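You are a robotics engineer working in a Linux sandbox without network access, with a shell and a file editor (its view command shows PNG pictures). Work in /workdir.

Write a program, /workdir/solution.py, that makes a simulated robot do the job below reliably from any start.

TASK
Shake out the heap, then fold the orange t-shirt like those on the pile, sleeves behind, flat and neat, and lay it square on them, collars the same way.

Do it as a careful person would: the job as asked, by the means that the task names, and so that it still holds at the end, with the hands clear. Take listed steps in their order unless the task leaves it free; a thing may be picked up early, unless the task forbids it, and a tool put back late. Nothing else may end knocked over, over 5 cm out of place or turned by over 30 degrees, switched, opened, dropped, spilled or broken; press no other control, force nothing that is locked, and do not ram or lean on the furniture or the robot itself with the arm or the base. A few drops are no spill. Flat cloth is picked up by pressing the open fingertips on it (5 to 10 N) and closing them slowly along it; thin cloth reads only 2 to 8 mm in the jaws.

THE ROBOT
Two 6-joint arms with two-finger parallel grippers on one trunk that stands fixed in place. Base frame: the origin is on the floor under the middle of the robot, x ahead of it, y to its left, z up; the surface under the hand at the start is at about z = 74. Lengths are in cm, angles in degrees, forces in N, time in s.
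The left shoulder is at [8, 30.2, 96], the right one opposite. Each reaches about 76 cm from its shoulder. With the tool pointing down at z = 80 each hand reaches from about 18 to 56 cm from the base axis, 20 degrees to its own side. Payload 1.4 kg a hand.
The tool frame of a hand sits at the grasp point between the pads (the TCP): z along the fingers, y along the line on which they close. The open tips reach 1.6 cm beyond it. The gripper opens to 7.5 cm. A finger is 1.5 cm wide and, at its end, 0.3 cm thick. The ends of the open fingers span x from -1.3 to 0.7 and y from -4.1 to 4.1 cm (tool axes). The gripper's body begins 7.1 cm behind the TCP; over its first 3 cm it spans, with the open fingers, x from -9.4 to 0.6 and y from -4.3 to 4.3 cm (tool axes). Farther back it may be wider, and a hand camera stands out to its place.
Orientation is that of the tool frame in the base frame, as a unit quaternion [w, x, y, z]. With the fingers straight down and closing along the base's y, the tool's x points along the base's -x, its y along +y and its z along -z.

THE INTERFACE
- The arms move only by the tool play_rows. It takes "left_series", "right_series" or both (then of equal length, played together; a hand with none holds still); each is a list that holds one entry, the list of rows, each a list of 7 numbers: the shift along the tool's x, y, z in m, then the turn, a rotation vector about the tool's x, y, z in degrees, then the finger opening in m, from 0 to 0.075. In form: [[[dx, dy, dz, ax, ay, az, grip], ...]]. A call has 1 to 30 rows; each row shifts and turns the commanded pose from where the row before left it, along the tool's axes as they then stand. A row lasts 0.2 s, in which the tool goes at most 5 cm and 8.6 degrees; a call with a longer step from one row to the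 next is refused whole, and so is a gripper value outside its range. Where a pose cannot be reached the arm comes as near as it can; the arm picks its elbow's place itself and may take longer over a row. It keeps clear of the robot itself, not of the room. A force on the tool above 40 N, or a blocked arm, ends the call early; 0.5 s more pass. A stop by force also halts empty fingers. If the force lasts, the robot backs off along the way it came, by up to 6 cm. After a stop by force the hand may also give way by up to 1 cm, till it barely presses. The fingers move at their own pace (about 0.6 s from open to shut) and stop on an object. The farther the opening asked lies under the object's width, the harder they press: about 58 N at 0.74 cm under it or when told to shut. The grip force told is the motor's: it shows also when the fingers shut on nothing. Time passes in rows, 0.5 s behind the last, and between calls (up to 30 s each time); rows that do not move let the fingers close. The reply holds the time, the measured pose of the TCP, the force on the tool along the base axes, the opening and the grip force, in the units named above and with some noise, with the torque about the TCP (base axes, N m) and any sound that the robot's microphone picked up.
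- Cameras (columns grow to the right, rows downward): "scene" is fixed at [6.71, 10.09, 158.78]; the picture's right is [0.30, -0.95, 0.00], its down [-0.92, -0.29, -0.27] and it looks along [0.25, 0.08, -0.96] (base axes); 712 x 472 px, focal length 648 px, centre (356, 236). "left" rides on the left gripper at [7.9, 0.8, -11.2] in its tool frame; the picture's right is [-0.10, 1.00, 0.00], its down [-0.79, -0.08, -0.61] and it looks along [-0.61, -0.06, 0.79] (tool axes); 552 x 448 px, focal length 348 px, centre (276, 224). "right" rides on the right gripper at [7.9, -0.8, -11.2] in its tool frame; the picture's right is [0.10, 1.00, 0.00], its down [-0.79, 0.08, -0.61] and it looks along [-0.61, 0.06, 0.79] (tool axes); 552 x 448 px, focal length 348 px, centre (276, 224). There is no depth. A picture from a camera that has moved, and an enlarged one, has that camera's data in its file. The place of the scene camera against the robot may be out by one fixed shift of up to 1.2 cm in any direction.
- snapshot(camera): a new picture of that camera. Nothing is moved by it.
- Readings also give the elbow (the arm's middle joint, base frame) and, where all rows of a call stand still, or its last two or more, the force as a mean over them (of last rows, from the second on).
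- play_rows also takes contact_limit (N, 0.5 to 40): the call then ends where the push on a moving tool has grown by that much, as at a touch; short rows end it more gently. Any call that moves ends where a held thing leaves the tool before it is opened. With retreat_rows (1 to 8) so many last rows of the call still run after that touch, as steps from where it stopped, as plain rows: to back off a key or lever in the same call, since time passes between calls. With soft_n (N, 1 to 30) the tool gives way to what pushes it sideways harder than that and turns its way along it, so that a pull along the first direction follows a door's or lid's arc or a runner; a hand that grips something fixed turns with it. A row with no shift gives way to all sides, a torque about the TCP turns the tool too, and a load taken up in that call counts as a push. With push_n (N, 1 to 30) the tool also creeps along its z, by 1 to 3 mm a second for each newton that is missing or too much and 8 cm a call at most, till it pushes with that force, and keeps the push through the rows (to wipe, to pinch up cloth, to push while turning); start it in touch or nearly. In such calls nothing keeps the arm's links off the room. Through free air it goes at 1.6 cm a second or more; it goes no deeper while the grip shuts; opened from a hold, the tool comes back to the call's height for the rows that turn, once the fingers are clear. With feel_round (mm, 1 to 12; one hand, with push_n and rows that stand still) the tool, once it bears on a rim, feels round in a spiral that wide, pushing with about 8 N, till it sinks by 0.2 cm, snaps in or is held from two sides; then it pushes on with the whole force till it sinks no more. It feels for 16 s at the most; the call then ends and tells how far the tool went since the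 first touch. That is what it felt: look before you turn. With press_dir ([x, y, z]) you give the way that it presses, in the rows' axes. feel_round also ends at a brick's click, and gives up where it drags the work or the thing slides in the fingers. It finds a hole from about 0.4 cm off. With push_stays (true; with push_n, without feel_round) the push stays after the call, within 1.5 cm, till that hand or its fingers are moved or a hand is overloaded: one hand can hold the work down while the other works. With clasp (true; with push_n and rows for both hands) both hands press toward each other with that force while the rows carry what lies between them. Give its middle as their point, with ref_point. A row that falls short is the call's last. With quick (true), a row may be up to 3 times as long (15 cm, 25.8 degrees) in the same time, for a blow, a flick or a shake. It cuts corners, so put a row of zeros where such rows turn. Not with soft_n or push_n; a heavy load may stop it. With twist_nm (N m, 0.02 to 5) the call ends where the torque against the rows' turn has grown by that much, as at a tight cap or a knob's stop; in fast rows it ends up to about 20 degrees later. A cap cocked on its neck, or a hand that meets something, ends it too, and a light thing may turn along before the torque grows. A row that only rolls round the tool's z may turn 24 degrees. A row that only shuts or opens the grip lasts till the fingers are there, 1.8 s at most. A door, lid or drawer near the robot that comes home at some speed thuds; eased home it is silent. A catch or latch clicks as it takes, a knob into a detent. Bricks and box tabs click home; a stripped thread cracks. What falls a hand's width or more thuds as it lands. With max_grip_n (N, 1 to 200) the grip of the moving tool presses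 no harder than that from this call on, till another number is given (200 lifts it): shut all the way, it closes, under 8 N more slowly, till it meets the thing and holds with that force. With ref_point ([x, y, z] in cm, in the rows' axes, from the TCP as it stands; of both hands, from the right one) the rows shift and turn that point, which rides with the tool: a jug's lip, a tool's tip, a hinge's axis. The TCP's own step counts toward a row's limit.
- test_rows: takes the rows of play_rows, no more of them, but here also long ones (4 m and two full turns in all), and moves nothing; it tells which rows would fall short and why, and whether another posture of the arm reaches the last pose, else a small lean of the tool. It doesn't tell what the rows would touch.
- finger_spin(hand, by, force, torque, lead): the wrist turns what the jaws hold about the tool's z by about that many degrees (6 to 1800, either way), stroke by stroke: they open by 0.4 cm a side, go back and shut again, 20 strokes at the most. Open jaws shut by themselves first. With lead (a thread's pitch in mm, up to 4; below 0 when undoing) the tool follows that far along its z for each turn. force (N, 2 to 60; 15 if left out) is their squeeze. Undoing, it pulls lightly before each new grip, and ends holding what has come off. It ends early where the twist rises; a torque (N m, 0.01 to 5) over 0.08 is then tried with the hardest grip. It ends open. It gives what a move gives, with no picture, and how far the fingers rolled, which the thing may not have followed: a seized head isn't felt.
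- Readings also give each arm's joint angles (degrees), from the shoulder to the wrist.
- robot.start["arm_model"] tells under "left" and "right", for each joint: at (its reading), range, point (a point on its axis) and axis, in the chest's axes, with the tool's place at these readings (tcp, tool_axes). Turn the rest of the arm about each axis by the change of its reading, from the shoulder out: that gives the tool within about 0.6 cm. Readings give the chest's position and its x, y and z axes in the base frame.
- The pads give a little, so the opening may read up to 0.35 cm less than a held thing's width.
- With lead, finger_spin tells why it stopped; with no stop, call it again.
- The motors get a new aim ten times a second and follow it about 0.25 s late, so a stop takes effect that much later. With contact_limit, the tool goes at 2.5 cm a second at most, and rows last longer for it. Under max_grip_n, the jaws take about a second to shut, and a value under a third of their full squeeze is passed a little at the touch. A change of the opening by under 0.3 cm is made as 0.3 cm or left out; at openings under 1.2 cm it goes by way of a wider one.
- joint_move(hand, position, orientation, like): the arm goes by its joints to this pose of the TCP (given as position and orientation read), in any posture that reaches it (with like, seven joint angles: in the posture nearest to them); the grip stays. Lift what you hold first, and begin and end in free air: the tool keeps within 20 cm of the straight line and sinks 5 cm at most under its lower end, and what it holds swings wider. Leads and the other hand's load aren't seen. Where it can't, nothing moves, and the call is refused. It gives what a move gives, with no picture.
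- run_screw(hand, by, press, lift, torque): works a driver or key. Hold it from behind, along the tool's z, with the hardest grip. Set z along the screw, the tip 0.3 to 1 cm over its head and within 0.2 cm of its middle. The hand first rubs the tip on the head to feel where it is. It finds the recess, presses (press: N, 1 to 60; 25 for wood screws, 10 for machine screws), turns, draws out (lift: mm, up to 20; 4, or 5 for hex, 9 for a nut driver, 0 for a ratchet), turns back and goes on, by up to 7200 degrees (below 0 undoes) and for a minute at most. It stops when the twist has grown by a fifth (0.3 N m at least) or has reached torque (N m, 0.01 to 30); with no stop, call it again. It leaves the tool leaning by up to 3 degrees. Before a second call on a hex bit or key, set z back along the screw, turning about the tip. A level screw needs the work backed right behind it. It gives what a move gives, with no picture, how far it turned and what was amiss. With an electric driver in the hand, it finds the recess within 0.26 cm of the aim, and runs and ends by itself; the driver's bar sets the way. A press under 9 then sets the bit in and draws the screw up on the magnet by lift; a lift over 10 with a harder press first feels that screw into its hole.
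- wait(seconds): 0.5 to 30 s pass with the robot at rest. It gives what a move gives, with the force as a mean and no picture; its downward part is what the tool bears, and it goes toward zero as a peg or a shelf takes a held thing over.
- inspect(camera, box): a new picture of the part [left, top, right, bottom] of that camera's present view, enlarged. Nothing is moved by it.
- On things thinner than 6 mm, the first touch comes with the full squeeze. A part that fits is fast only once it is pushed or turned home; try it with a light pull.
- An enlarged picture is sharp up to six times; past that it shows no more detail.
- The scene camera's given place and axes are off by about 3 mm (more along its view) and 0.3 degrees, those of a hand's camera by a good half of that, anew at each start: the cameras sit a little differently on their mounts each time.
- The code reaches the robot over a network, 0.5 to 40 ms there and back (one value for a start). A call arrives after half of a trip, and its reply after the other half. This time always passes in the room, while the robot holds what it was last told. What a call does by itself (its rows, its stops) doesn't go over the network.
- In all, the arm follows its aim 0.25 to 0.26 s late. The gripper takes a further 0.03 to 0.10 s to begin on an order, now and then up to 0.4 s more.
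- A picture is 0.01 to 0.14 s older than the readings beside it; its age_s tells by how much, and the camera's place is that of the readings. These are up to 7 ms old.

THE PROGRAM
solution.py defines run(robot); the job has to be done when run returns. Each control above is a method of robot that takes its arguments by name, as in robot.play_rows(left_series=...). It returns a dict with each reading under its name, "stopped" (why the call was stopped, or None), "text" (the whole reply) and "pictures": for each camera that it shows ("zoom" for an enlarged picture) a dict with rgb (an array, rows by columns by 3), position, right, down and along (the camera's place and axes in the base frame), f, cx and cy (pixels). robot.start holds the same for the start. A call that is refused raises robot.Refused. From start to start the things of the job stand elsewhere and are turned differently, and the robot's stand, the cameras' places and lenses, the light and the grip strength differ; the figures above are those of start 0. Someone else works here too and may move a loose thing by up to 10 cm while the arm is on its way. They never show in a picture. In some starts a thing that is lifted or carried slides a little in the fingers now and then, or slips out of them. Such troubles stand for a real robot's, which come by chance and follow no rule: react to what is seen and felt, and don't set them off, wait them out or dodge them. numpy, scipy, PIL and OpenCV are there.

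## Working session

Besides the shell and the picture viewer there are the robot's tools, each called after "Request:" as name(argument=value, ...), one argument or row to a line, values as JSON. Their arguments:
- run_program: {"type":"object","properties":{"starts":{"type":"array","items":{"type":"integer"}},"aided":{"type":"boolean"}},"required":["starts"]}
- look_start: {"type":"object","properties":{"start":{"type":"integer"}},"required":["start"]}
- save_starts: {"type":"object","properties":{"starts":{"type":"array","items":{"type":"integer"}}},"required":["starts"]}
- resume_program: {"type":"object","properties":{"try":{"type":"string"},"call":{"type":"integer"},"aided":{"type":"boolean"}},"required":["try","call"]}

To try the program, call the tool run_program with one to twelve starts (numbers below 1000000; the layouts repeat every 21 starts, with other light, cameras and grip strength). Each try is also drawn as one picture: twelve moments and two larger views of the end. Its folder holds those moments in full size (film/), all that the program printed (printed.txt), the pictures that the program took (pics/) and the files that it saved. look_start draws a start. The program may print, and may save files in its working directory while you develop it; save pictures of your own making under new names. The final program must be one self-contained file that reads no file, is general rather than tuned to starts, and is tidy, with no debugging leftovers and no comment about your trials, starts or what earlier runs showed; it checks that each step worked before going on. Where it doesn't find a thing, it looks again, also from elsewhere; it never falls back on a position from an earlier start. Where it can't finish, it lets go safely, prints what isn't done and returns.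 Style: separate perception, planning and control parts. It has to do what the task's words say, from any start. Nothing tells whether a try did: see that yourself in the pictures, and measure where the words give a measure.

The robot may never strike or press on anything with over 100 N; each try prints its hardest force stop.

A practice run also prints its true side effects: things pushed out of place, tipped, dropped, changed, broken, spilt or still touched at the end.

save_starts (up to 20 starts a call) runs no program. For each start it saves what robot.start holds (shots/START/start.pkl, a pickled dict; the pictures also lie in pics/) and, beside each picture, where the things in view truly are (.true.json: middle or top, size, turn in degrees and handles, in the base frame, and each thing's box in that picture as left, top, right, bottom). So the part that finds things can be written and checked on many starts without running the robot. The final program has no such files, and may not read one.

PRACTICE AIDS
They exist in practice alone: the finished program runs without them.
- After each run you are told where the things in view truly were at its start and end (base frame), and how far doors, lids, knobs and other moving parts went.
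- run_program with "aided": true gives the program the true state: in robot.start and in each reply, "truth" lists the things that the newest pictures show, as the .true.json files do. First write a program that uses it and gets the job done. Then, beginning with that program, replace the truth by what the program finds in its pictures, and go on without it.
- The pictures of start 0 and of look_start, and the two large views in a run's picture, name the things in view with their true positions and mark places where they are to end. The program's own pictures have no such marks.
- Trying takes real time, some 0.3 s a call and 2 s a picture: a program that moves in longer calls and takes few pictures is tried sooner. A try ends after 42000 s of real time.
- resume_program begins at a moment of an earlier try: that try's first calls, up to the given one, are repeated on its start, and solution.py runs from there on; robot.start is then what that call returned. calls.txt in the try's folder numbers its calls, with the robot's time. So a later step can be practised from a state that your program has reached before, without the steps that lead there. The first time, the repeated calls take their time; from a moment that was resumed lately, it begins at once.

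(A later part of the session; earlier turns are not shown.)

View /workdir/tmp/m.png

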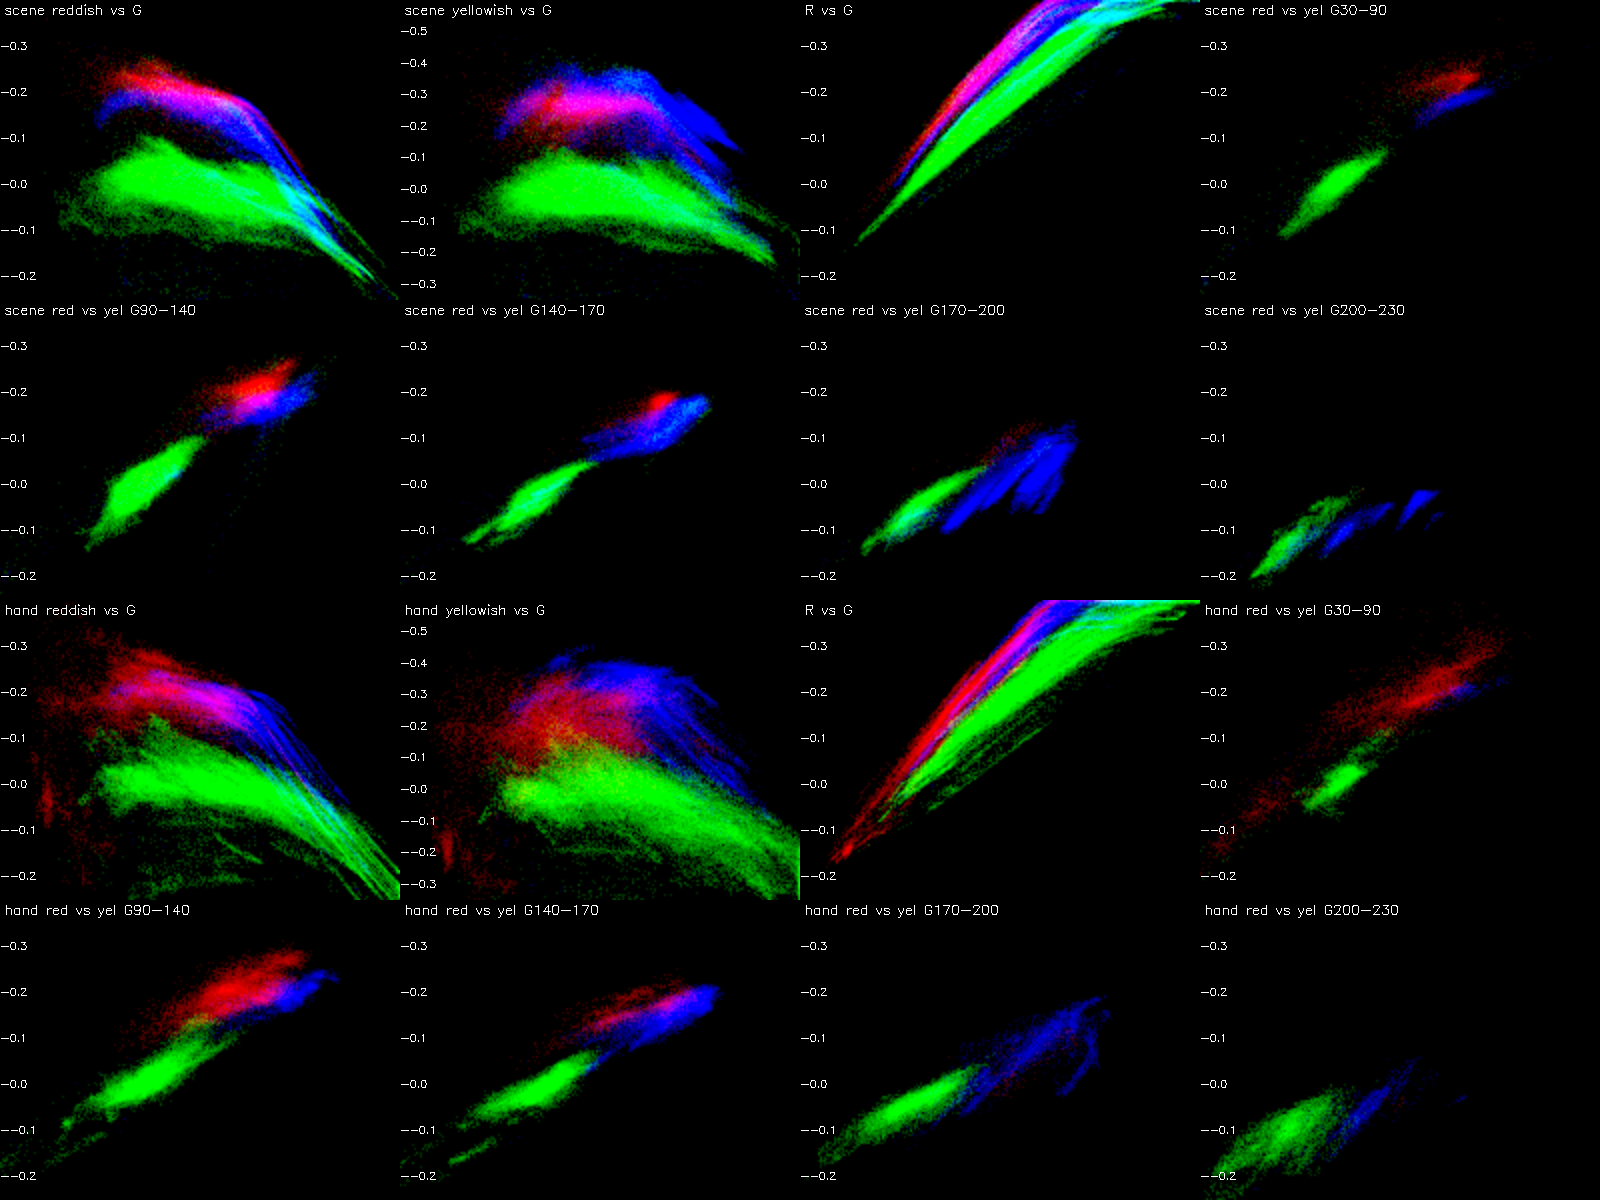

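```bash
cd /workdir; wc -l src/*.py; cat src/a_head.py src/c_perception.py
```

```text
  105 src/a_head.py
  149 src/b_kinematics.py
  258 src/c_perception.py
  131 src/c_shirt.py
  285 src/d_planning.py
  213 src/e_control.py
  438 src/f_task.py
 1579 total
"""Shake out a heaped t-shirt, fold it like those on the pile and lay it on them.

Lengths are in cm, angles in degrees and forces in N, all in the robot's base frame.
"""
from collections import namedtuple
from copy import copy

import cv2
import numpy as np
from scipy import ndimage
from scipy.optimize import least_squares, minimize
from scipy.spatial.transform import Rotation

LEFT, RIGHT = "left", "right"
SIDES = (LEFT, RIGHT)
SIGN = {LEFT: 1.0, RIGHT: -1.0}
OTHER = {LEFT: RIGHT, RIGHT: LEFT}
UP = np.array([0.0, 0.0, 1.0])

TABLE = 74.0
TABLE_LEFT = 50.0  # the table reaches at least this far to the left
BOARD_SIZE = np.array([38.0, 31.0])
BOARD_TOP = 75.0
FOLDED_SIZE = np.array([37.2, 28.6])
PILE_TOP = 78.9
HEM_WIDTH = 46.4
SHIRT_LENGTH = 67.5


class Trouble(Exception):
    """A step did not work out."""


def vec(*values):
    return np.array(values, float)


def wrap(angle):
    return (angle + 180) % 360 - 180


def norm(v):
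    return np.linalg.norm(v, axis=-1)


def unit(v):
    return v / np.maximum(norm(v), 1e-9)[..., None]


def bearing(v):
    return np.degrees(np.arctan2(v[..., 1], v[..., 0]))


def towards(angle):
    return vec(np.cos(np.radians(angle)), np.sin(np.radians(angle)))


def turned(v, angle):
    return (turn(2, angle)[..., :2, :2] @ v[..., None])[..., 0]


def at_height(spots, height):
    spots = np.asarray(spots, float)[..., :2]
    return np.concatenate([spots, np.full(spots.shape[:-1] + (1,), height)], -1)


def turn(axis, angle):
    """Rotation matrices about a coordinate axis."""
    a = np.radians(np.asarray(angle, float))
    i, j = (axis + 1) % 3, (axis + 2) % 3
    m = np.zeros(a.shape + (3, 3))
    m[..., axis, axis] = 1
    m[..., i, i] = m[..., j, j] = np.cos(a)
    m[..., j, i], m[..., i, j] = np.sin(a), -np.sin(a)
    return m


def angle_between(a, b):
    return np.degrees(np.arccos(np.clip(((a * b).sum((-1, -2)) - 1) / 2, -1, 1)))


class Place(namedtuple("Place", "origin heading")):
    """A frame on the table top: u runs along the heading, v to its left."""

    @property
    def axes(self):
        return np.stack([towards(self.heading), towards(self.heading + 90)])

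    def spot(self, u, v=0.0):
        return self.origin + vec(u, v) @ self.axes

    def local(self, spots):
        return (np.asarray(spots)[..., :2] - self.origin) @ self.axes.T

    def moved(self, u=0.0, v=0.0, angle=0.0):
        return Place(self.spot(u, v), self.heading + angle)

    def grid(self, size, count):
        """Spots all over a rectangle of this size round the origin."""
        parts = np.linspace(-0.5, 0.5, count)
        return np.array([self.spot(u * size[0], v * size[1]) for u in parts for v in parts])

    def outside(self, spots, size):
        """Signed distance from a rectangle of this size round the origin."""
        return (np.abs(self.local(spots)) - np.asarray(size) / 2).max(-1)
# ------------------------------------------------------------------ perception

CELL = 0.25
GRID = np.stack(np.meshgrid(np.arange(0, 105, CELL), np.arange(-100, 70, CELL), indexing="ij"), -1)
WORK_AREA = np.stack(np.mgrid[27:80, -55:48], -1).astype(float)
USUAL_WOOD = vec(0.26, 0.42)
FINGER_OUTLINE = np.array([[0.9, -0.2, 2.1], [0.9, 0.7, 2.1], [-1.4, -0.2, 2.1], [-1.4, 0.7, 2.1],
                           [0.9, -0.2, -7.5], [0.9, 3.0, -7.5], [0.9, 2.9, -4.0], [-3.0, 2.9, -4.0]])
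PALM_OUTLINE = np.array([[x, y, z] for x in (-6.0, 1.2) for y in (-5.3, 5.3) for z in (-6.9, -10.0)])


def blur(image, sigma):
    return cv2.GaussianBlur(image.astype(np.float32), (0, 0), sigma)


def ramp(value, low, high):
    return np.clip((value - low) / (high - low), 0, 1)


def disc(radius):
    size = 2 * int(round(radius / CELL)) + 1
    return cv2.getStructuringElement(cv2.MORPH_ELLIPSE, (size, size))


def glare(rays):
    """How much a ray's slant toward the light behind the table may wash colours out (0 to 1)."""
    return ramp(rays[..., 0] / np.maximum(-rays[..., 2], 1e-6), 0.3, 0.75)


class View:
    """One picture with its camera, and for each pixel how much it looks like cloth, wood or neither."""

    def __init__(self, picture, hand=None, wood_colour=None):
        self.origin = vec(*picture["position"])
        self.axes = np.array([picture["right"], picture["down"], picture["along"]], float)
        self.focal, self.centre = picture["f"], vec(picture["cx"], picture["cy"]) - 0.5
        self.hand = hand
        self.rgb = blur(np.asarray(picture["rgb"]), 0.9)
        self.free = np.ones(self.rgb.shape[:2], np.float32)
        if hand is not None:
            self._hide_gripper(*hand)
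        red, green, blue = np.moveaxis(np.log(self.rgb + 14), -1, 0)
        self.shade, self.tint = green, np.stack([red - green, green - blue], -1)
        self.wood_colour = self._find_wood_colour() if wood_colour is None else wood_colour
        self._classify(USUAL_WOOD if self.wood_colour is None else self.wood_colour)

    def _hide_gripper(self, point, frame, gap):
        fingers = [(FINGER_OUTLINE + vec(0, gap / 2, 0)) * vec(1, sign, 1) for sign in (1, -1)]
        for outline in fingers + [PALM_OUTLINE]:
            pixels = np.clip(self.project(in_tool(point, frame, outline)), -2e4, 2e4)
            cv2.fillConvexPoly(self.free, cv2.convexHull(pixels.astype(np.int32)), 0)

    def _find_wood_colour(self):
        """The table's tint under this camera's cast: the least red of the warm colours in the work area."""
        points = at_height(WORK_AREA, TABLE)
        rgb, tint = self.sample(self.rgb, points), self.sample(self.tint, points)
        tint = tint[(self.sample(self.free, points) > 0.9) & (self.steepness(points) > 0.6) & (rgb[..., 0] < 235)
                    & (rgb[..., 1] > 50) & (tint[..., 0] > 0.11) & (tint[..., 1] > 0.22)]
        if len(tint) < 200:
            return None
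        return np.median(tint[tint[:, 0] < np.percentile(tint[:, 0], 20) + 0.1], 0)

    def _classify(self, wood_colour):
        """Cloth is redder than the wood round it; where the red is burnt out, it is still the yellower of the two."""
        red, green = self.rgb[..., 0], self.rgb[..., 1]
        reddish, yellowish = np.moveaxis(self.tint - wood_colour.astype(np.float32), -1, 0)
        self.burnt = ramp(red, 225, 248)
        by_red = reddish - 0.15 * yellowish + 0.03 * ramp(green, 110, 160)
        by_yellow = yellowish + 0.16 * ramp(green, 160, 225) - 0.05
        orange = by_red + self.burnt * (by_yellow - by_red)
        warm = ramp(np.minimum(reddish + 0.3 * self.burnt + 0.14, yellowish + 0.24), -0.03, 0.03)
        legible = self.free * ramp(red, 25, 45) * ramp(green, 240, 195)
        orange = ramp(orange - self._wood_limit(orange, warm * self.free), -0.03, 0.03)
        self.cloth, self.wood, self.grey = legible * warm * orange, legible * warm * (1 - orange), legible * (1 - warm)
        self.ink = legible * ramp(reddish, -0.1, -0.25) * ramp(yellowish, -0.2, -0.1) * (1 - self.burnt)

    def _wood_limit(self, orange, warm):
        """For each pixel how orange wood may be there, judged from the surfaces nearby that have a grain."""
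        points, cell = at_height(GRID[::2, ::2], TABLE), 2 * CELL
        warm = (self.sample(warm, points) > 0.7) * (self.steepness(points) > 0.45)
        orange, blue = self.sample(blur(orange, 1.0), points), self.sample(np.log(blur(self.rgb[..., 2], 1.0) + 14), points)

        def mean(values, radius):
            return blur(values * warm, radius / cell) / (blur(warm, radius / cell) + 1e-4)

        dx, dy = np.gradient(mean(blue, 0.5) - mean(blue, 1.3))
        scale = 1 / np.maximum(dx ** 2 + dy ** 2, 0.012 ** 2)
        grain = np.hypot(mean(scale * (dx ** 2 - dy ** 2), 2.0), mean(scale * 2 * dx * dy, 2.0))
        weight = warm * ramp(grain, 0.6, 0.85) * ramp(orange, 0.17, 0.11)
        for _ in range(2):
            total, count = (blur(values, 3 / cell) + 0.3 * blur(values, 10 / cell) for values in (orange * weight, weight))
            level = total / (count + 0.01)
            weight = weight * ramp(orange - level, 0.1, 0.05)
        spread = np.sqrt(blur(weight * (orange - level) ** 2, 5 / cell) / (blur(weight, 5 / cell) + 0.01))
        limit = level + 0.04 + (0.025 + 1.8 * spread) * ramp(grain, 0.4, 0.85) + 0.04 * ramp(count, 0.03, 0.0)
        corners = np.float32([[0, 0], [1, 0], [1, 1], [0, 1]]) * 40 + (160, 120)
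        spots = points[corners[:, 1].astype(int), corners[:, 0].astype(int)]
        local = (spots - self.origin) @ self.axes.T
        mapping = cv2.getPerspectiveTransform(np.float32(corners), np.float32(self.centre + self.focal * local[:, :2] / local[:, 2:]))
        return cv2.warpPerspective(np.float32(limit), mapping, self.free.shape[::-1], borderValue=0.1)

    def burnt_box(self):
        """The part of the picture in which the work area is overexposed, if there is much of it."""
        points = at_height(WORK_AREA, TABLE)
        burnt = (self.sample(self.free * (self.rgb[..., 1] > 190) * self.burnt, points) > 0.5) & (self.steepness(points) > 0.65)
        if burnt.sum() < 250:
            return None
        low, high = np.percentile(self.project(points[burnt]), [1, 99], axis=0)
        size = vec(*self.free.shape[::-1])
        half = np.maximum((high - low) / 2 + 10, size / 6)
        return [int(edge) for edge in np.clip([(low + high) / 2 - half, (low + high) / 2 + half], 0, size).ravel()]

    def moved(self, spin, shift):
        """This hand's view, had the hand been turned about its TCP and shifted that much."""
        view, spin = copy(self), Rotation.from_rotvec(spin, degrees=True).as_matrix()
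        view.axes, view.origin = self.axes @ spin.T, self.hand[0] + at_height(shift, 0) + spin @ (self.origin - self.hand[0])
        return view

    def project(self, points):
        local = (points - self.origin) @ self.axes.T
        return self.centre + self.focal * local[..., :2] / np.maximum(local[..., 2:], 0.1)

    def sample(self, image, points):
        """The image's values at a 2-D array of points; 0 outside the picture."""
        pixels = self.project(points).astype(np.float32)
        return cv2.remap(image.astype(np.float32, copy=False), pixels, None, cv2.INTER_LINEAR)

    def through(self, points, height):
        """Where the rays to these points cross another height."""
        rays = points - self.origin
        return self.origin + rays * ((height - self.origin[2]) / rays[..., 2:])

    def steepness(self, points):
        return -unit(points - self.origin)[..., 2]

    def evidence(self, points):
        """Cloth, wood and grey at a 2-D array of points, each weighted by how far this view can be trusted there."""
        trust = ramp(self.steepness(points), 0.5, 0.75) * (1.0 if self.hand is None else 0.4)
        pale = trust * (1 - 0.8 * glare(points - self.origin))
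        return np.array([trust * self.sample(self.cloth, points), pale * self.sample(self.wood, points),
                         pale * self.sample(self.grey, points)])

    def off_pile(self, points, pile, size, low, high):
        """How far the rays to these points pass by a block on the pile's place."""
        return np.min([pile.outside(self.through(points, height), size) for height in np.linspace(low, high, 3)], 0)


def hand_error(view, references, centre, reach):
    """The turn and the shift of a hand that make its view of the cloth's edges round a spot agree with other views."""
    cell = 0.3 + reach / 100
    steps = np.arange(-reach, reach, cell)
    points = at_height(centre + np.stack(np.meshgrid(steps, steps, indexing="ij"), -1), TABLE + 0.4)
    cloth, wood, _ = sum(reference.evidence(points) for reference in references)
    target, known = (cloth - wood) / (cloth + wood + 0.01), ramp(cloth + wood, 0.1, 0.3) * ramp(view.steepness(points), 0.4, 0.55)
    colours = np.dstack([view.cloth, view.wood])

    def misfit(p, softness):
        cloth, wood = np.moveaxis(view.moved(p[:3], p[3:]).sample(colours, points), -1, 0)
        return np.append(blur(known * (cloth - wood - target * (cloth + wood)), softness / cell)[::2, ::2], p * (0.5, 0.5, 0.5, 1.1, 1.1))

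    def slopes(p, softness):
        return np.stack([misfit(p + step, softness) - misfit(p - step, softness) for step in 0.15 * np.eye(5)], 1) / 0.3

    p = np.zeros(5)
    for softness in (1.8, 0.7):
        for _ in range(4):
            errors, slope = misfit(p, softness), slopes(p, softness)
            weights = np.append(1 / np.hypot(1, errors[:-5] / 0.4), np.ones(5))
            p = p - np.linalg.solve(slope.T * weights @ slope, slope.T * weights @ errors)
    return p[:3], p[3:]


def pile_misfit(samples, pile, softness):
    """How badly a pile at this place explains the sampled colours."""
    total = 0.0
    for view, points, cloth, wood, grey in samples:
        shirts = ramp(view.off_pile(points, pile, FOLDED_SIZE + 0.2, BOARD_TOP + 0.7, PILE_TOP - 0.6), softness, -softness)
        rim = ramp(view.off_pile(points, pile, BOARD_SIZE, TABLE, BOARD_TOP), softness, -softness) * (1 - shirts)
        total += shirts @ (wood - cloth) + rim @ (wood - 0.5 * grey)
    return total


def cloth_vote(views, points):
    """From 1 where the views agree on cloth to -1 where they agree on wood; 0 where neither is seen."""
    cloth, wood, _ = sum(view.evidence(points) for view in views)
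    return (cloth - wood) / (cloth + wood + 0.05)


def unseen(views, spots):
    """Which of these spots on the table show neither cloth nor wood."""
    return sum(view.evidence(at_height(spots, TABLE + 1)[None])[:2, 0].sum(0) for view in views) < 0.15


def pile_candidates(views):
    """The best rough place for a rectangle of the pile's size, and the best one that lies across it."""
    points = at_height(GRID[::4, ::4], PILE_TOP - 1)
    score = cloth_vote(views, points).astype(np.float32)
    offsets = np.stack(np.mgrid[-30:31, -30:31], -1)
    found = []
    for heading in range(-90, 90, 6):
        gap = Place(vec(0, 0), heading).outside(offsets, FOLDED_SIZE)
        match = cv2.filter2D(score, -1, (gap < -0.5) - 0.4 * ((gap > 1) & (gap < 5)), borderType=cv2.BORDER_CONSTANT)
        found.append((match.max(), Place(points.reshape(-1, 3)[match.argmax(), :2], heading)))
    best = max(found, key=lambda item: item[0])[1]
    across = [item for item in found if abs(wrap(2 * (item[1].heading - best.heading))) > 130]
    return [best, max(across, key=lambda item: item[0])[1]]


def fit_pile(views, pile):
    """Refine the pile's place."""
    for reach, softness, stride in ((8, 2.0, 4), (4.5, 0.5, 2)):
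        points = at_height(GRID[::stride, ::stride], PILE_TOP - 2)
        points = points[np.abs(pile.outside(points, FOLDED_SIZE + 2)) < reach][None]
        samples = []
        for view in views:
            colours = view.evidence(points)[:, 0]
            seen = colours.sum(0) > 0.02
            samples.append((view, points[0, seen], *colours[:, seen]))
        simplex = softness * np.vstack([np.zeros(3), np.diag([1.0, 1.0, 3.0])])
        fit = minimize(lambda p: pile_misfit(samples, pile.moved(*p), softness) + 0.02 * p @ p, np.zeros(3),
                       method="Nelder-Mead", options={"initial_simplex": simplex, "xatol": 0.05, "fatol": 0.5})
        pile = pile.moved(*fit.x)
    return pile


def overhang(views, pile):
    """The area of cloth that shows beside the pile."""
    points = at_height(GRID[::2, ::2], TABLE + 1)
    points = points[pile.outside(points, FOLDED_SIZE) < 12][None]
    cloth, wood, _ = sum(view.evidence(points) * (view.off_pile(points, pile, FOLDED_SIZE, TABLE, PILE_TOP + 3) > 2.5) for view in views)
    return (cloth > 2 * wood + 0.15).sum() * (2 * CELL) ** 2


def lettering(views, pile):
    """How much the tint varies where the pile's print would be."""
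    points = at_height([[pile.spot(u, v) for v in np.arange(-7, 7, 0.3)] for u in np.arange(-11, -4, 0.3)], PILE_TOP)
    spreads, weights = [], []
    for view in views:
        seen = view.sample(view.cloth + view.wood, points) > 0.5
        spreads.append(np.abs(np.diff(view.sample(view.tint[..., 0], points)[::3], axis=0))[seen[:-3:3] & seen[3::3]].sum())
        weights.append(seen.sum() / 3)
    return sum(spreads) / (sum(weights) + 1)


def find_pile(views, guess=None):
    """The pile's place, heading toward its collars, and how much of its rim was seen to fit (0 to 1)."""
    points = GRID[::2, ::2]
    fits = []
    for start in [guess] if guess else pile_candidates(views):
        pile = fit_pile(views, start)
        rim = at_height(points[np.abs(pile.outside(points, FOLDED_SIZE) + 2.5) < 1], PILE_TOP)
        round_it = at_height(points[np.abs(pile.outside(points, BOARD_SIZE) - 3) < 1], TABLE)
        fits.append(((cloth_vote(views, rim[None]) > 0).mean() * (cloth_vote(views, round_it[None]) < -0.2).mean() ** 0.5, pile))
    quality, pile = max(fits, key=lambda fit: fit[0])
    if guess is None:
        note("lettering", 100 * lettering(views, pile), 100 * lettering(views, pile.moved(angle=180)))
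        pile = pile.moved(angle=180 * (lettering(views, pile.moved(angle=180)) > 1.5 * lettering(views, pile)))
    return Place(pile.origin, wrap(pile.heading)), quality
```

```bash
cd /workdir; cat src/c_shirt.py src/d_planning.py
```

```text
HALO = 0.6  # how far an outline lies outside the cloth's true edge


def near_edge(views):
    """How far ahead the table begins in front of the robot."""
    points = at_height(np.stack(np.mgrid[8:32:0.5, -8:44:2], -1), TABLE)
    cloth, wood, grey = sum(view.evidence(points) for view in views)
    return np.median(points[np.cumsum(cloth + wood - grey, 0).argmin(0), 0, 0])


def find_dot(views, near, height):
    """The middle of the pale disc that is printed on the shirt's chest, from the first view that shows it near this spot."""
    offsets = np.stack(np.mgrid[-32:33, -32:33], -1) * 0.5
    points, radius = at_height(near + offsets, height), norm(offsets[22:-22, 22:-22])
    core, ring = (np.float32(part / part.sum()) for part in (radius < 2.4, (radius > 3.5) & (radius < 4.8)))
    for view in views:
        blue, cloth, free = (view.sample(image, points) for image in (np.log(view.rgb[..., 2] + 14), view.cloth, view.free))
        inside, round_it = (cv2.filter2D(blue * free, -1, part) / (cv2.filter2D(free, -1, part) + 1e-3) for part in (core, ring))
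        score = ((inside - round_it) * (cv2.filter2D(cloth, -1, ring) > 0.4) * (cv2.filter2D(free, -1, core) > 0.6)
                 * (view.steepness(points) > 0.45) * (norm(offsets) < 11))
        note("dot", score.max(), points.reshape(-1, 3)[score.argmax()])
        if score.max() > 0.55 and cv2.filter2D(free, -1, ring).flat[score.argmax()] > 0.75:
            return points[score > 0.85 * score.max()].mean(0)[:2]
    return None


def knit_heading(view, near, height):
    """The way in which the knit's ribs, and so the shirt's length, run round a place; None if they don't show."""
    offsets = np.stack(np.mgrid[-60:61, -60:61], -1) * 0.2
    points = at_height(near.origin + offsets, height)
    weight = (cv2.erode(view.sample(view.cloth, points), np.ones((5, 5))) > 0.6) * ramp(norm(offsets), 12, 6)
    shade = view.sample(view.shade, points)
    spectrum = np.abs(np.fft.fft2(np.clip(shade - blur(shade, 4), -0.04, 0.04) * weight, (1024, 1024)))
    headings = near.heading + np.arange(-25, 25.1, 0.5)
    waves = towards(headings + 90)[..., None] / np.arange(1.1, 1.45, 0.02) * 0.2 * 1024
    strength = spectrum[tuple(waves.round().astype(int))].max(1)
    note("knit", headings[strength.argmax()], strength.max() / (np.median(strength) + 1e-9))
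    return headings[strength.argmax()] if strength.max() > 4 * np.median(strength) else None


def straight_line(along, across):
    """Offset and slant of the line that most of these points follow, and how far they stray from it."""
    fit = least_squares(lambda p: across - p[0] - p[1] * along, (np.median(across), 0.0), loss="cauchy", f_scale=0.5)
    return fit.x[0], np.degrees(np.arctan(fit.x[1])), np.percentile(np.abs(fit.fun), 85)


class Outline:
    """The patch that the loose shirt covers, seen from above at some height."""

    def __init__(self, views, pile, height=TABLE + 0.6):
        points, self.views = at_height(GRID, height), views
        cloth, wood, grey = sum(view.evidence(points) * (view.off_pile(points, pile, FOLDED_SIZE + 2.5, BOARD_TOP, PILE_TOP) > 0)
                                for view in views)
        mask = np.uint8((cloth + wood > 0.15) & (blur(cloth - wood - 0.3 * grey, 0.3 / CELL) > 0))
        mask = cv2.morphologyEx(cv2.morphologyEx(mask, cv2.MORPH_OPEN, disc(0.75)), cv2.MORPH_CLOSE, disc(0.75))
        labels, count = ndimage.label(mask)
        sizes = np.bincount(labels[(GRID[..., 0] > 16) & (GRID[..., 0] < 75)], minlength=count + 1)[1:]
        if not count or sizes.max() * CELL ** 2 < 40:
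            raise Trouble("the shirt is not in sight")
        mask = ndimage.binary_fill_holes(labels == sizes.argmax() + 1)
        rim = tuple(max(cv2.findContours(np.uint8(mask), cv2.RETR_EXTERNAL, cv2.CHAIN_APPROX_NONE)[0], key=len)[:, 0].T[::-1])
        self.spots, self.rim = GRID[mask], GRID[rim]
        self.by_table = cv2.dilate(np.uint8((wood > 0.15) & ~mask), disc(1.5))[rim] > 0

    def inward(self, spot, radius=6.0):
        """The direction in which the cloth lies from a spot on its rim."""
        return unit(self.spots[norm(self.spots - spot) < radius].mean(0) - spot)

    def tip(self, direction, near=None):
        """The point of the cloth that juts out farthest in a direction; with near, within a hand's breadth of that."""
        rim = self.rim if near is None else self.rim[norm(self.rim - near) < 7]
        if not len(rim):
            raise Trouble("a corner of the shirt is not where it was put")
        reach = rim @ direction
        front = rim[reach > reach.max() - 0.4]
        return front[norm(front - np.median(front, 0)).argmin()]

    def hem(self):
        """The two ends, left one first, of a straight edge of the hem's length that faces the robot, or None."""
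        front = self.rim[self.rim[:, 0] < self.rim[:, 0].min() + 24]
        best, least = None, 0.75
        for slant in range(-30, 31, 5):
            place = Place(vec(0, 0), slant)
            u, v = place.local(front).T
            near = u < u.min() + 9
            left, right = (front[near][(SIGN[side] * 0.8 * v - u)[near].argmax()] for side in SIDES)
            place, width = Place((left + right) / 2, bearing(left - right) - 90), norm(left - right)
            u, v = place.local(self.spots).T
            edge = np.array([u[np.abs(v - part * width) < 1].min(initial=9) for part in np.linspace(-0.45, 0.45, 15)])
            body = np.mean([np.ptp(v[np.abs(u - depth) < 0.5]) if (np.abs(u - depth) < 0.5).any() else 0 for depth in (5, 10)])
            misfit = max(abs(width - 44) / 7, np.abs(edge).max() / 4.5, abs(body - width) / 8, abs(place.heading) / 25)
            if misfit < least:
                best, least = (left, right), misfit
        note("hem", best, least)
        return best

    def ends(self, place, lines):
        """Where the cloth begins and ends along a place's axis, on lines at these distances to its left."""
        u, v = place.local(self.spots).T
        strips = [u[np.abs(v - line) < 0.5] for line in lines]
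        if not all(len(strip) for strip in strips):
            raise Trouble("the shirt does not lie where it was put")
        return np.array([(strip.min() + HALO, strip.max() - HALO) for strip in strips]).T

    def sides(self, place, lines):
        """The cloth's right and left edges on lines across a place's axis."""
        return self.ends(place.moved(angle=90), -np.asarray(lines))

    def body(self, place):
        """For a shirt spread out from this place: its frame at the middle of the hem, and its width if it lies flat."""
        lines = np.arange(5.0, 33)
        for _ in range(2):
            right, left = self.sides(place, lines)
            offset, slant, _ = straight_line(lines, (left + right) / 2)
            place = place.moved(0, offset, slant)
        hem = self.ends(place, np.linspace(-18, 18, 13))[0]
        right, left = self.sides(place, lines)
        width = np.median((left - right)[-9:])
        note("body", place, width, np.percentile(left - right, 15), np.round(hem, 1), np.round(right[::3], 1), np.round(left[::3], 1))
        flat = -2.6 < width - HEM_WIDTH < 2 and np.percentile(left - right, 15) > HEM_WIDTH - 5 and np.ptp(np.sort(hem)[2:-2]) < 4.5
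        return place.moved(np.median(hem), np.median((left + right)[-9:]) / 2), width if flat else None

    def top_half(self, place):
        """For a shirt folded across: its frame, from the fold toward the collar, its length, and its right and left edges."""
        lines = np.linspace(-18, 18, 19)
        offset, slant, stray = straight_line(lines, self.ends(place, lines)[0])
        place = place.moved(offset, 0, -slant)
        right, left = np.median(self.sides(place, np.arange(2.0, 6)), 1)
        far = self.ends(place, lines)[1]
        note("top", place, stray, right, left, np.round(far, 1))
        return place, far[3:-3].max(), right, left
# ------------------------------------------------------------------ planning

OPEN = 0.075
PRESS = 7.0
PUSH_HEIGHT = TABLE + 0.2
SLIDING_RADIUS = 19.0
PINCH_REACH = 57.5
HAND_CAMERA = {side: (vec(7.9, 0.8 * sign, -11.2), np.array([[-0.1 * sign, 1, 0], [-0.79, -0.08 * sign, -0.61],
                                                             [-0.61, -0.06 * sign, 0.79]])) for side, sign in SIGN.items()}
SHUT_TIP = np.array([[x, y, TIP] for x in (0.7, -1.3) for y in (0.3, -0.3)])
FINGER_FLANKS = np.array([[x, y, -3.0] for x in (0.7, -2.3) for y in (1.8, -1.8)])

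Pinch = namedtuple("Pinch", "spot deeper closing slack yaw height", defaults=(90.0, None, TABLE))
Pinch.__doc__ = "Where to pinch, the shift for a second try, the line to close along and its leeway, and the tool's preferred yaw."


class Path:
    """A way for one hand, built piece by piece; the n-th pieces of two hands' paths are played together."""

    PARTS = np.linspace(0, 1, 17)[1:, None]

    def __init__(self, side, point, frame, grip):
        self.side = side
        self.points, self.frames, self.grips, self.rows = point[None], frame[None], vec(grip), vec(0)

    @property
    def end(self):
        return self.points[-1]

    def _extend(self, points, frames, grip, rows):
        count = len(self.PARTS)
        self.points, self.frames = np.concatenate([self.points, points]), np.concatenate([self.frames, frames])
        self.grips = np.append(self.grips, np.full(count, self.grips[-1] if grip is None else grip))
        self.rows = np.append(self.rows, np.full(count, rows / count))
        return self

    def line(self, point, frame=None, grip=None, rows=0, fit=True):
        """Go straight, in at least this many rows; with fit, the tool is turned where the arm's limits call for it."""
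        start, point = self.frames[-1], np.asarray(point, float)
        frame = start if frame is None else frame
        spin = Rotation.from_matrix(start.T @ (fit_frame(self.side, point, frame) if fit else frame)).as_rotvec()
        points = self.end + self.PARTS * (point - self.end)
        frames = start @ Rotation.from_rotvec(self.PARTS * spin).as_matrix()
        return self._extend(points, fit_frames(self.side, points, frames) if fit else frames, grip, rows)

    def swing(self, point, frame, grip=None):
        """Go by turning each joint evenly, no lower than the lower end."""
        first, _ = solve_arm(self.side, self.end, self.frames[-1])
        last, _ = solve_arm(self.side, point, fit_frame(self.side, point, frame))
        chain, frames = arm_chain(self.side, first + self.PARTS * (last - first))
        points = chain[:, -1] + (1 - self.PARTS) * (self.end - arm_chain(self.side, first)[0][-1])
        points[:, 2] = np.maximum(points[:, 2], min(self.end[2], point[2]))
        return self._extend(points, fit_frames(self.side, points, frames), grip, 0)

    def rise(self, height):
        return self.line(self.end + max(0, height - self.end[2]) * UP, fit=False)

    def stay(self, rows, grip=None):
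        """Hold still; while the fingers move the hand creeps up, as rows at rest would wait for them."""
        return self.line(self.end + (0 if grip is None else 0.15 * rows) * UP, None, grip, rows, False)


def sample_paths(paths, speed, turn_rate):
    """Cut paths into rows of at most this length and turn: for each hand a list of (point, frame, grip)."""
    effort = np.zeros(max(len(path.points) for path in paths))
    for path in paths:
        steps = np.max([norm(np.diff(path.points, axis=0)) / speed, path.rows[1:],
                        angle_between(path.frames[1:], path.frames[:-1]) / turn_rate], 0)
        effort[1:len(steps) + 1] = np.maximum(effort[1:len(steps) + 1], steps)
    clock = np.cumsum(effort + 1e-6)
    ticks = np.linspace(clock[0], clock[-1], max(1, int(np.ceil(clock[-1] - 0.02))) + 1)[1:]
    poses = {}
    for path in paths:
        index = np.minimum(np.interp(ticks, clock, np.arange(len(clock))), len(path.points) - 1)
        low = np.minimum(index.astype(int), len(path.points) - 2)
        part = (index - low)[:, None]
        spin = Rotation.from_matrix(np.swapaxes(path.frames[low], 1, 2) @ path.frames[low + 1]).as_rotvec()
        poses[path.side] = list(zip(path.points[low] + part * (path.points[low + 1] - path.points[low]),
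                                    path.frames[low] @ Rotation.from_rotvec(part * spin).as_matrix(),
                                    path.grips[np.round(index).astype(int)]))
    return poses


def leaning(side, point):
    """The most upright tool frame that reaches a point."""
    tilt = np.arange(-25, 125, 2.5)
    frames = tool_frame(heading_of(side, point), 90 - tilt)
    short = np.maximum(2 - margins(side, np.tile(point, (len(tilt), 1)), frames).min(-1), 0)
    return frames[(np.abs(tilt) + 30 * short).argmin()]


def parked(side):
    """A pose that leaves the scene camera's view of the table free."""
    point = at_height(shoulder(side)[:2] + 26 * towards(62 * SIGN[side]), 100)
    return point, leaning(side, point)


def way(side, *points):
    """Poses for one hand through these points, its tool as upright as it can be."""
    return {side: [(point, leaning(side, point)) for point in points]}


class Ridge(namedtuple("Ridge", "half twists", defaults=((0.0, 0.0),))):
    """The line of cloth between the hands: half its length, and each tool's yaw against the way that it faces."""

    def wider(self, by):
        return self._replace(half=self.half + by / 2)

    def options(self, side, point, heading, tilt, before):
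        """Poses at a point, tilted forward about this far, in which the hand is clear of the cloth that hangs from it."""
        forward, outward, twist = (grid.ravel() for grid in np.meshgrid(np.arange(-60, 131, 5), np.arange(-48, 49, 8), (-20, 0, 20)))
        frames = turn(1, -forward) @ turn(0, SIGN[side] * outward) @ tool_frame(self.twists[SIDES.index(side)] + twist, 90)
        hull = np.delete(HAND_HULL, (1, 2), 0)
        u, v, z = np.moveaxis(in_tool(np.zeros(3), frames, hull[:, :3]), -1, 0)
        fouling = 0.7 - (np.sqrt(u ** 2 + np.maximum(SIGN[side] * v, 0) ** 2 + np.maximum(z, 0) ** 2) - hull[:, 3]).min(-1)
        frames = turn(2, heading) @ frames
        points = point - TIP * (frames[:, :, 2] + UP)
        cost = (np.hypot(forward - tilt, outward) + 0.2 * np.maximum(outward - 8, 0) + 0.6 * np.abs(twist) + 10 * np.maximum(fouling, 0)
                + 30 * np.maximum(2 - margins(side, points, frames).min(-1), 0))
        if before:
            cost += 0.01 * angle_between(frames, before[-1][1]) ** 2
        best = cost.argsort()[:30]
        return points[best], frames[best], cost[best]

    def way(self, place, steps):
        """Poses for both hands through steps (u, height[, forward tilt]) along a place's axis."""
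        poses = {side: [] for side in SIDES}
        for step in steps:
            u, height, tilt = (*step, 0.0)[:3]
            chosen, _ = apart({side: self.options(side, at_height(place.spot(u, sign * self.half), height), place.heading, tilt, poses[side])
                               for side, sign in SIGN.items()})
            for side in SIDES:
                poses[side].append(chosen[side])
        return poses


def apart(options, lifted=()):
    """The cheapest pair of the hands' (points, frames, costs) that keeps the arms apart, also with some hands lifted; and their gap."""
    (left, left_frames, left_cost), (right, right_frames, right_cost) = options[LEFT], options[RIGHT]
    gap = np.min([clearance((left[:, None] + lift * (LEFT in lifted) * UP, left_frames[:, None]),
                            (right[None] + lift * (RIGHT in lifted) * UP, right_frames[None])) for lift in {0, 8 * bool(lifted)}], 0)
    cost = left_cost[:, None] + right_cost + 30 * np.maximum(0, 3.5 - gap)
    i, j = np.unravel_index(cost.argmin(), cost.shape)
    return {LEFT: (left[i], left_frames[i]), RIGHT: (right[j], right_frames[j])}, gap[i, j]


def viewpoint(side, spots, wanted, other):
    """The pose from which the hand's camera sees most of these spots, above all the wanted ones, steeply and without glare."""
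    weights = 1 / len(spots) + 1.5 * wanted / (wanted.sum() + 2)
    radius, swing, height, tilt, twist = (grid.ravel() for grid in np.meshgrid(
        np.arange(22, 50, 5), np.arange(-45, 46, 11.25), (97, 103, 109), (-8, 0, 10, 20, 30), np.arange(-100, 101, 25)))
    heading = heading_of(side, np.average(spots, 0, weights)) + swing
    points = shoulder(side) * vec(1, 1, 0) + np.column_stack([(radius * towards(heading)).T, height])
    frames = turn(2, heading) @ turn(1, -tilt) @ tool_frame(twist, 90)
    good = reachable(side, points, frames)
    points, frames, twist = points[good], frames[good], twist[good]
    mount, axes = HAND_CAMERA[side]
    rays = at_height(spots, TABLE + 2) - in_tool(points, frames, mount[None])
    right, down, along = np.moveaxis(rays @ frames @ axes.T, -1, 0)
    right, down = np.abs(right) / np.maximum(along, 0.1), down / np.maximum(along, 0.1)
    free = (right < 0.7) & (down > -0.56) & (down < 0.28) & (right > 0.08 + 0.6 * (down + 0.17))
    score = np.average(free * ramp(-unit(rays)[..., 2], 0.5, 0.8) * (1 - 0.6 * glare(rays)), 1, weights) - 0.0005 * np.abs(twist)
    best = score.argsort()[::-1][:200]
    poses = {side: (points[best], frames[best]), OTHER[side]: other[:2]}
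    best = best[(clearance(poses[LEFT], poses[RIGHT]) > 5).argmax()]
    return points[best], frames[best]


def pinch_options(side, pinch, pile):
    """Poses with the open fingertips pressed down round the spot, and what each costs; the best come first."""
    heading = heading_of(side, pinch.spot)
    yaw, pitch = (grid.ravel() for grid in np.meshgrid(heading + np.arange(-115, 116, 10), np.arange(45, 121, 7.5)))
    twist = np.abs(wrap(2 * (yaw - pinch.closing - 90)) / 2)
    frames = tool_frame(yaw, pitch)
    points = at_height(pinch.spot, pinch.height) - TIP * frames[:, :, 2]
    good = (reachable(side, points - UP, frames) & reachable(side, points + 5 * UP, frames) & (twist <= pinch.slack + 5)
            & (plate_gap(*braced(side, points, frames, -PRESS * UP)) > 0.9))
    hull, radius = in_tool(points, frames, HAND_HULL[:, :3]), HAND_HULL[:, 3]
    on_pile = np.clip(np.minimum(radius - pile.outside(hull, FOLDED_SIZE), radius + PILE_TOP - hull[..., 2]), 0, 4).max(-1)
    cost = twist * min(1, 30 / pinch.slack) + 0.6 * np.abs(pitch - 90) + 0.1 * np.abs(wrap(yaw - heading)) + 8 * on_pile
    if pinch.yaw is not None:
        cost += np.maximum(0, np.abs(wrap(yaw - pinch.yaw)) - 20)
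    best = [k for k in cost.argsort() if good[k]][:60]
    if not best or radius_of(side, pinch.spot) > PINCH_REACH + 3:
        raise Trouble("the cloth lies out of reach")
    return points[best], frames[best], cost[best]


def plan_pinches(pinches, resting, pile):
    """Poses for one or two pinches at once that keep the arms apart; a hand without one stays at its resting pose."""
    options = {side: pinch_options(side, pinches[side], pile) if side in pinches
               else (resting[side][0][None], resting[side][1][None], vec(0)) for side in SIDES}
    chosen, gap = apart(options, pinches)
    if gap < 1:
        raise Trouble("the arms would meet")
    return {side: chosen[side] for side in pinches}


def after_push(origin, heading, push):
    """Where pushes (place on the edge, inward normal and travel, in the pile's axes) take a pile that slides evenly."""
    spot, normal, travel = push[..., :2], push[..., 2:4], push[..., 4]
    lever = spot[..., 0] * normal[..., 1] - spot[..., 1] * normal[..., 0]
    shift = travel / (1 + (lever / SLIDING_RADIUS) ** 2)
    angle = np.degrees(shift * lever / SLIDING_RADIUS ** 2)
    return origin + (shift * np.sinc(angle / 360))[..., None] * turned(normal, heading + angle / 2), heading + angle


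def push_cost(origin, heading, push):
    """How awkward these pushes are for the right arm."""
    cost = 1.5 + 0.03 * push[..., 4]
    for part in (0, 1):
        centre, angle = after_push(origin, heading, push * (1, 1, 1, 1, part))
        normal = turned(push[..., 2:4], angle)
        spot = centre + turned(push[..., :2], angle) - 4 * (1 - part) * normal
        outward = (unit(spot - shoulder(RIGHT)[:2]) * normal).sum(-1)
        radius = radius_of(RIGHT, spot)
        excess = np.max([radius - np.interp(outward, (-0.8, -0.1), (54, 58)), 19 - radius, 21 - spot[..., 0]], 0)
        cost = cost + 0.5 * np.maximum(excess, 0) ** 2
    return cost


def lay_strain(origin, heading):
    """How far the arms would have to overreach to lay the shirt on a pile at these places, or it crowds the work."""
    def spot(u, v):
        return origin + turned(vec(u, v), heading)

    near_right, near_left, root = spot(-17, -14.3), spot(-17, 15.5), shoulder(RIGHT)[:2]
    beside_arm = ((near_right - root) * turned(unit(spot(10, -14.3) - root), 90)).sum(-1)
    excess = np.stack([radius_of(LEFT, near_right) - np.interp(heading, (-45, -20), (62, 57)), 24 - near_right[..., 0],
                       radius_of(RIGHT, spot(10, 15)) - 70, radius_of(RIGHT, near_left) - 50, near_left[..., 1] - 1,
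                       12 - beside_arm])
    return (np.maximum(excess, 0) ** 2).sum(0) / 6


def plan_push(pile, misfit):
    """The first of up to three pushes that lower the misfit of the pile's place most cheaply; None if none pays."""
    pushes = np.array([[*(BOARD_SIZE / 2 * (part * np.abs(normal[::-1]) - normal)), *normal, travel]
                       for normal in np.array([(1, 0), (-1, 0), (0, 1), (0, -1)]) for part in np.linspace(-0.84, 0.84, 9)
                       for travel in (2, 3.5, *range(5, 36, 2))])
    origin, heading, spent, first = pile.origin[None], vec(pile.heading), vec(0), None
    least, best = misfit(origin, heading)[0], None
    for _ in range(3):
        spent = (spent[:, None] + push_cost(origin[:, None], heading[:, None], pushes)).ravel()
        origin, heading = after_push(origin[:, None], heading[:, None], pushes)
        origin, heading = origin.reshape(-1, 2), heading.ravel()
        first = np.arange(len(pushes)) if first is None else np.repeat(first, len(pushes))
        left_over = misfit(origin, heading)
        if (spent + left_over).min() < least:
            least, best = (spent + left_over).min(), pushes[first[(spent + left_over).argmin()]]
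        keep = (spent + 0.5 * np.sqrt(left_over)).argsort()[:150]
        origin, heading, spent, first = origin[keep], heading[keep], spent[keep], first[keep]
    return best


def push_poses(pile, push):
    """Steadily turning poses in which the shut fingertips lead along a push, low on the board's edge."""
    yaw, ahead, across = (grid.ravel() for grid in np.meshgrid(np.arange(-180, 180, 10), *[np.arange(-48, 49, 6)] * 2))
    frames = turn(1, ahead) @ turn(0, across) @ tool_frame(yaw, 90)
    lean = np.degrees(np.arccos(-frames[:, 2, 2]))
    corners, flanks = (in_tool(np.zeros(3), frames, outline) for outline in (SHUT_TIP, FINGER_FLANKS))
    total, steps = None, []
    for part in np.linspace(0, 1, 2 + int(push[4] / 4)):
        place = Place(*after_push(pile.origin, pile.heading, push * (1, 1, 1, 1, part)))
        inward = at_height(push[2:4] @ place.axes, 0)
        lead = np.exp(6 * corners @ inward)
        touch = (corners * lead[..., None]).sum(1) / lead.sum(1)[:, None]
        below = touch[:, 2] - corners[..., 2].min(1)
        points = at_height(place.spot(*push[:2]), PUSH_HEIGHT) - touch + below[:, None] * UP
        room = np.minimum(margins(RIGHT, points + 2 * inward, frames).min(-1),
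                          margins(RIGHT, points - 4 * inward - 4 * UP, frames)[:, :-1].min(-1) + 2)
        cost = (0.1 * lean + 10 * below + 15 * np.maximum((flanks @ inward).max(-1) - touch @ inward + 0.6, 0)
                + 6 * np.maximum(3 - room, 0))
        keep = cost.argsort()[:300]
        cost, before = cost[keep], None
        if steps:
            ways = total + 0.04 * angle_between(frames[keep][:, None], steps[-1][1]) ** 2
            cost, before = cost + ways.min(1), ways.argmin(1)
        total = cost
        steps.append((points[keep], frames[keep], inward, before))
    note("push cost", total.min() / len(steps))
    k, chosen = total.argmin(), []
    for points, frames, inward, before in steps[::-1]:
        chosen.insert(0, (points[k], frames[k], inward))
        k = before[k] if before is not None else k
    return chosen
```

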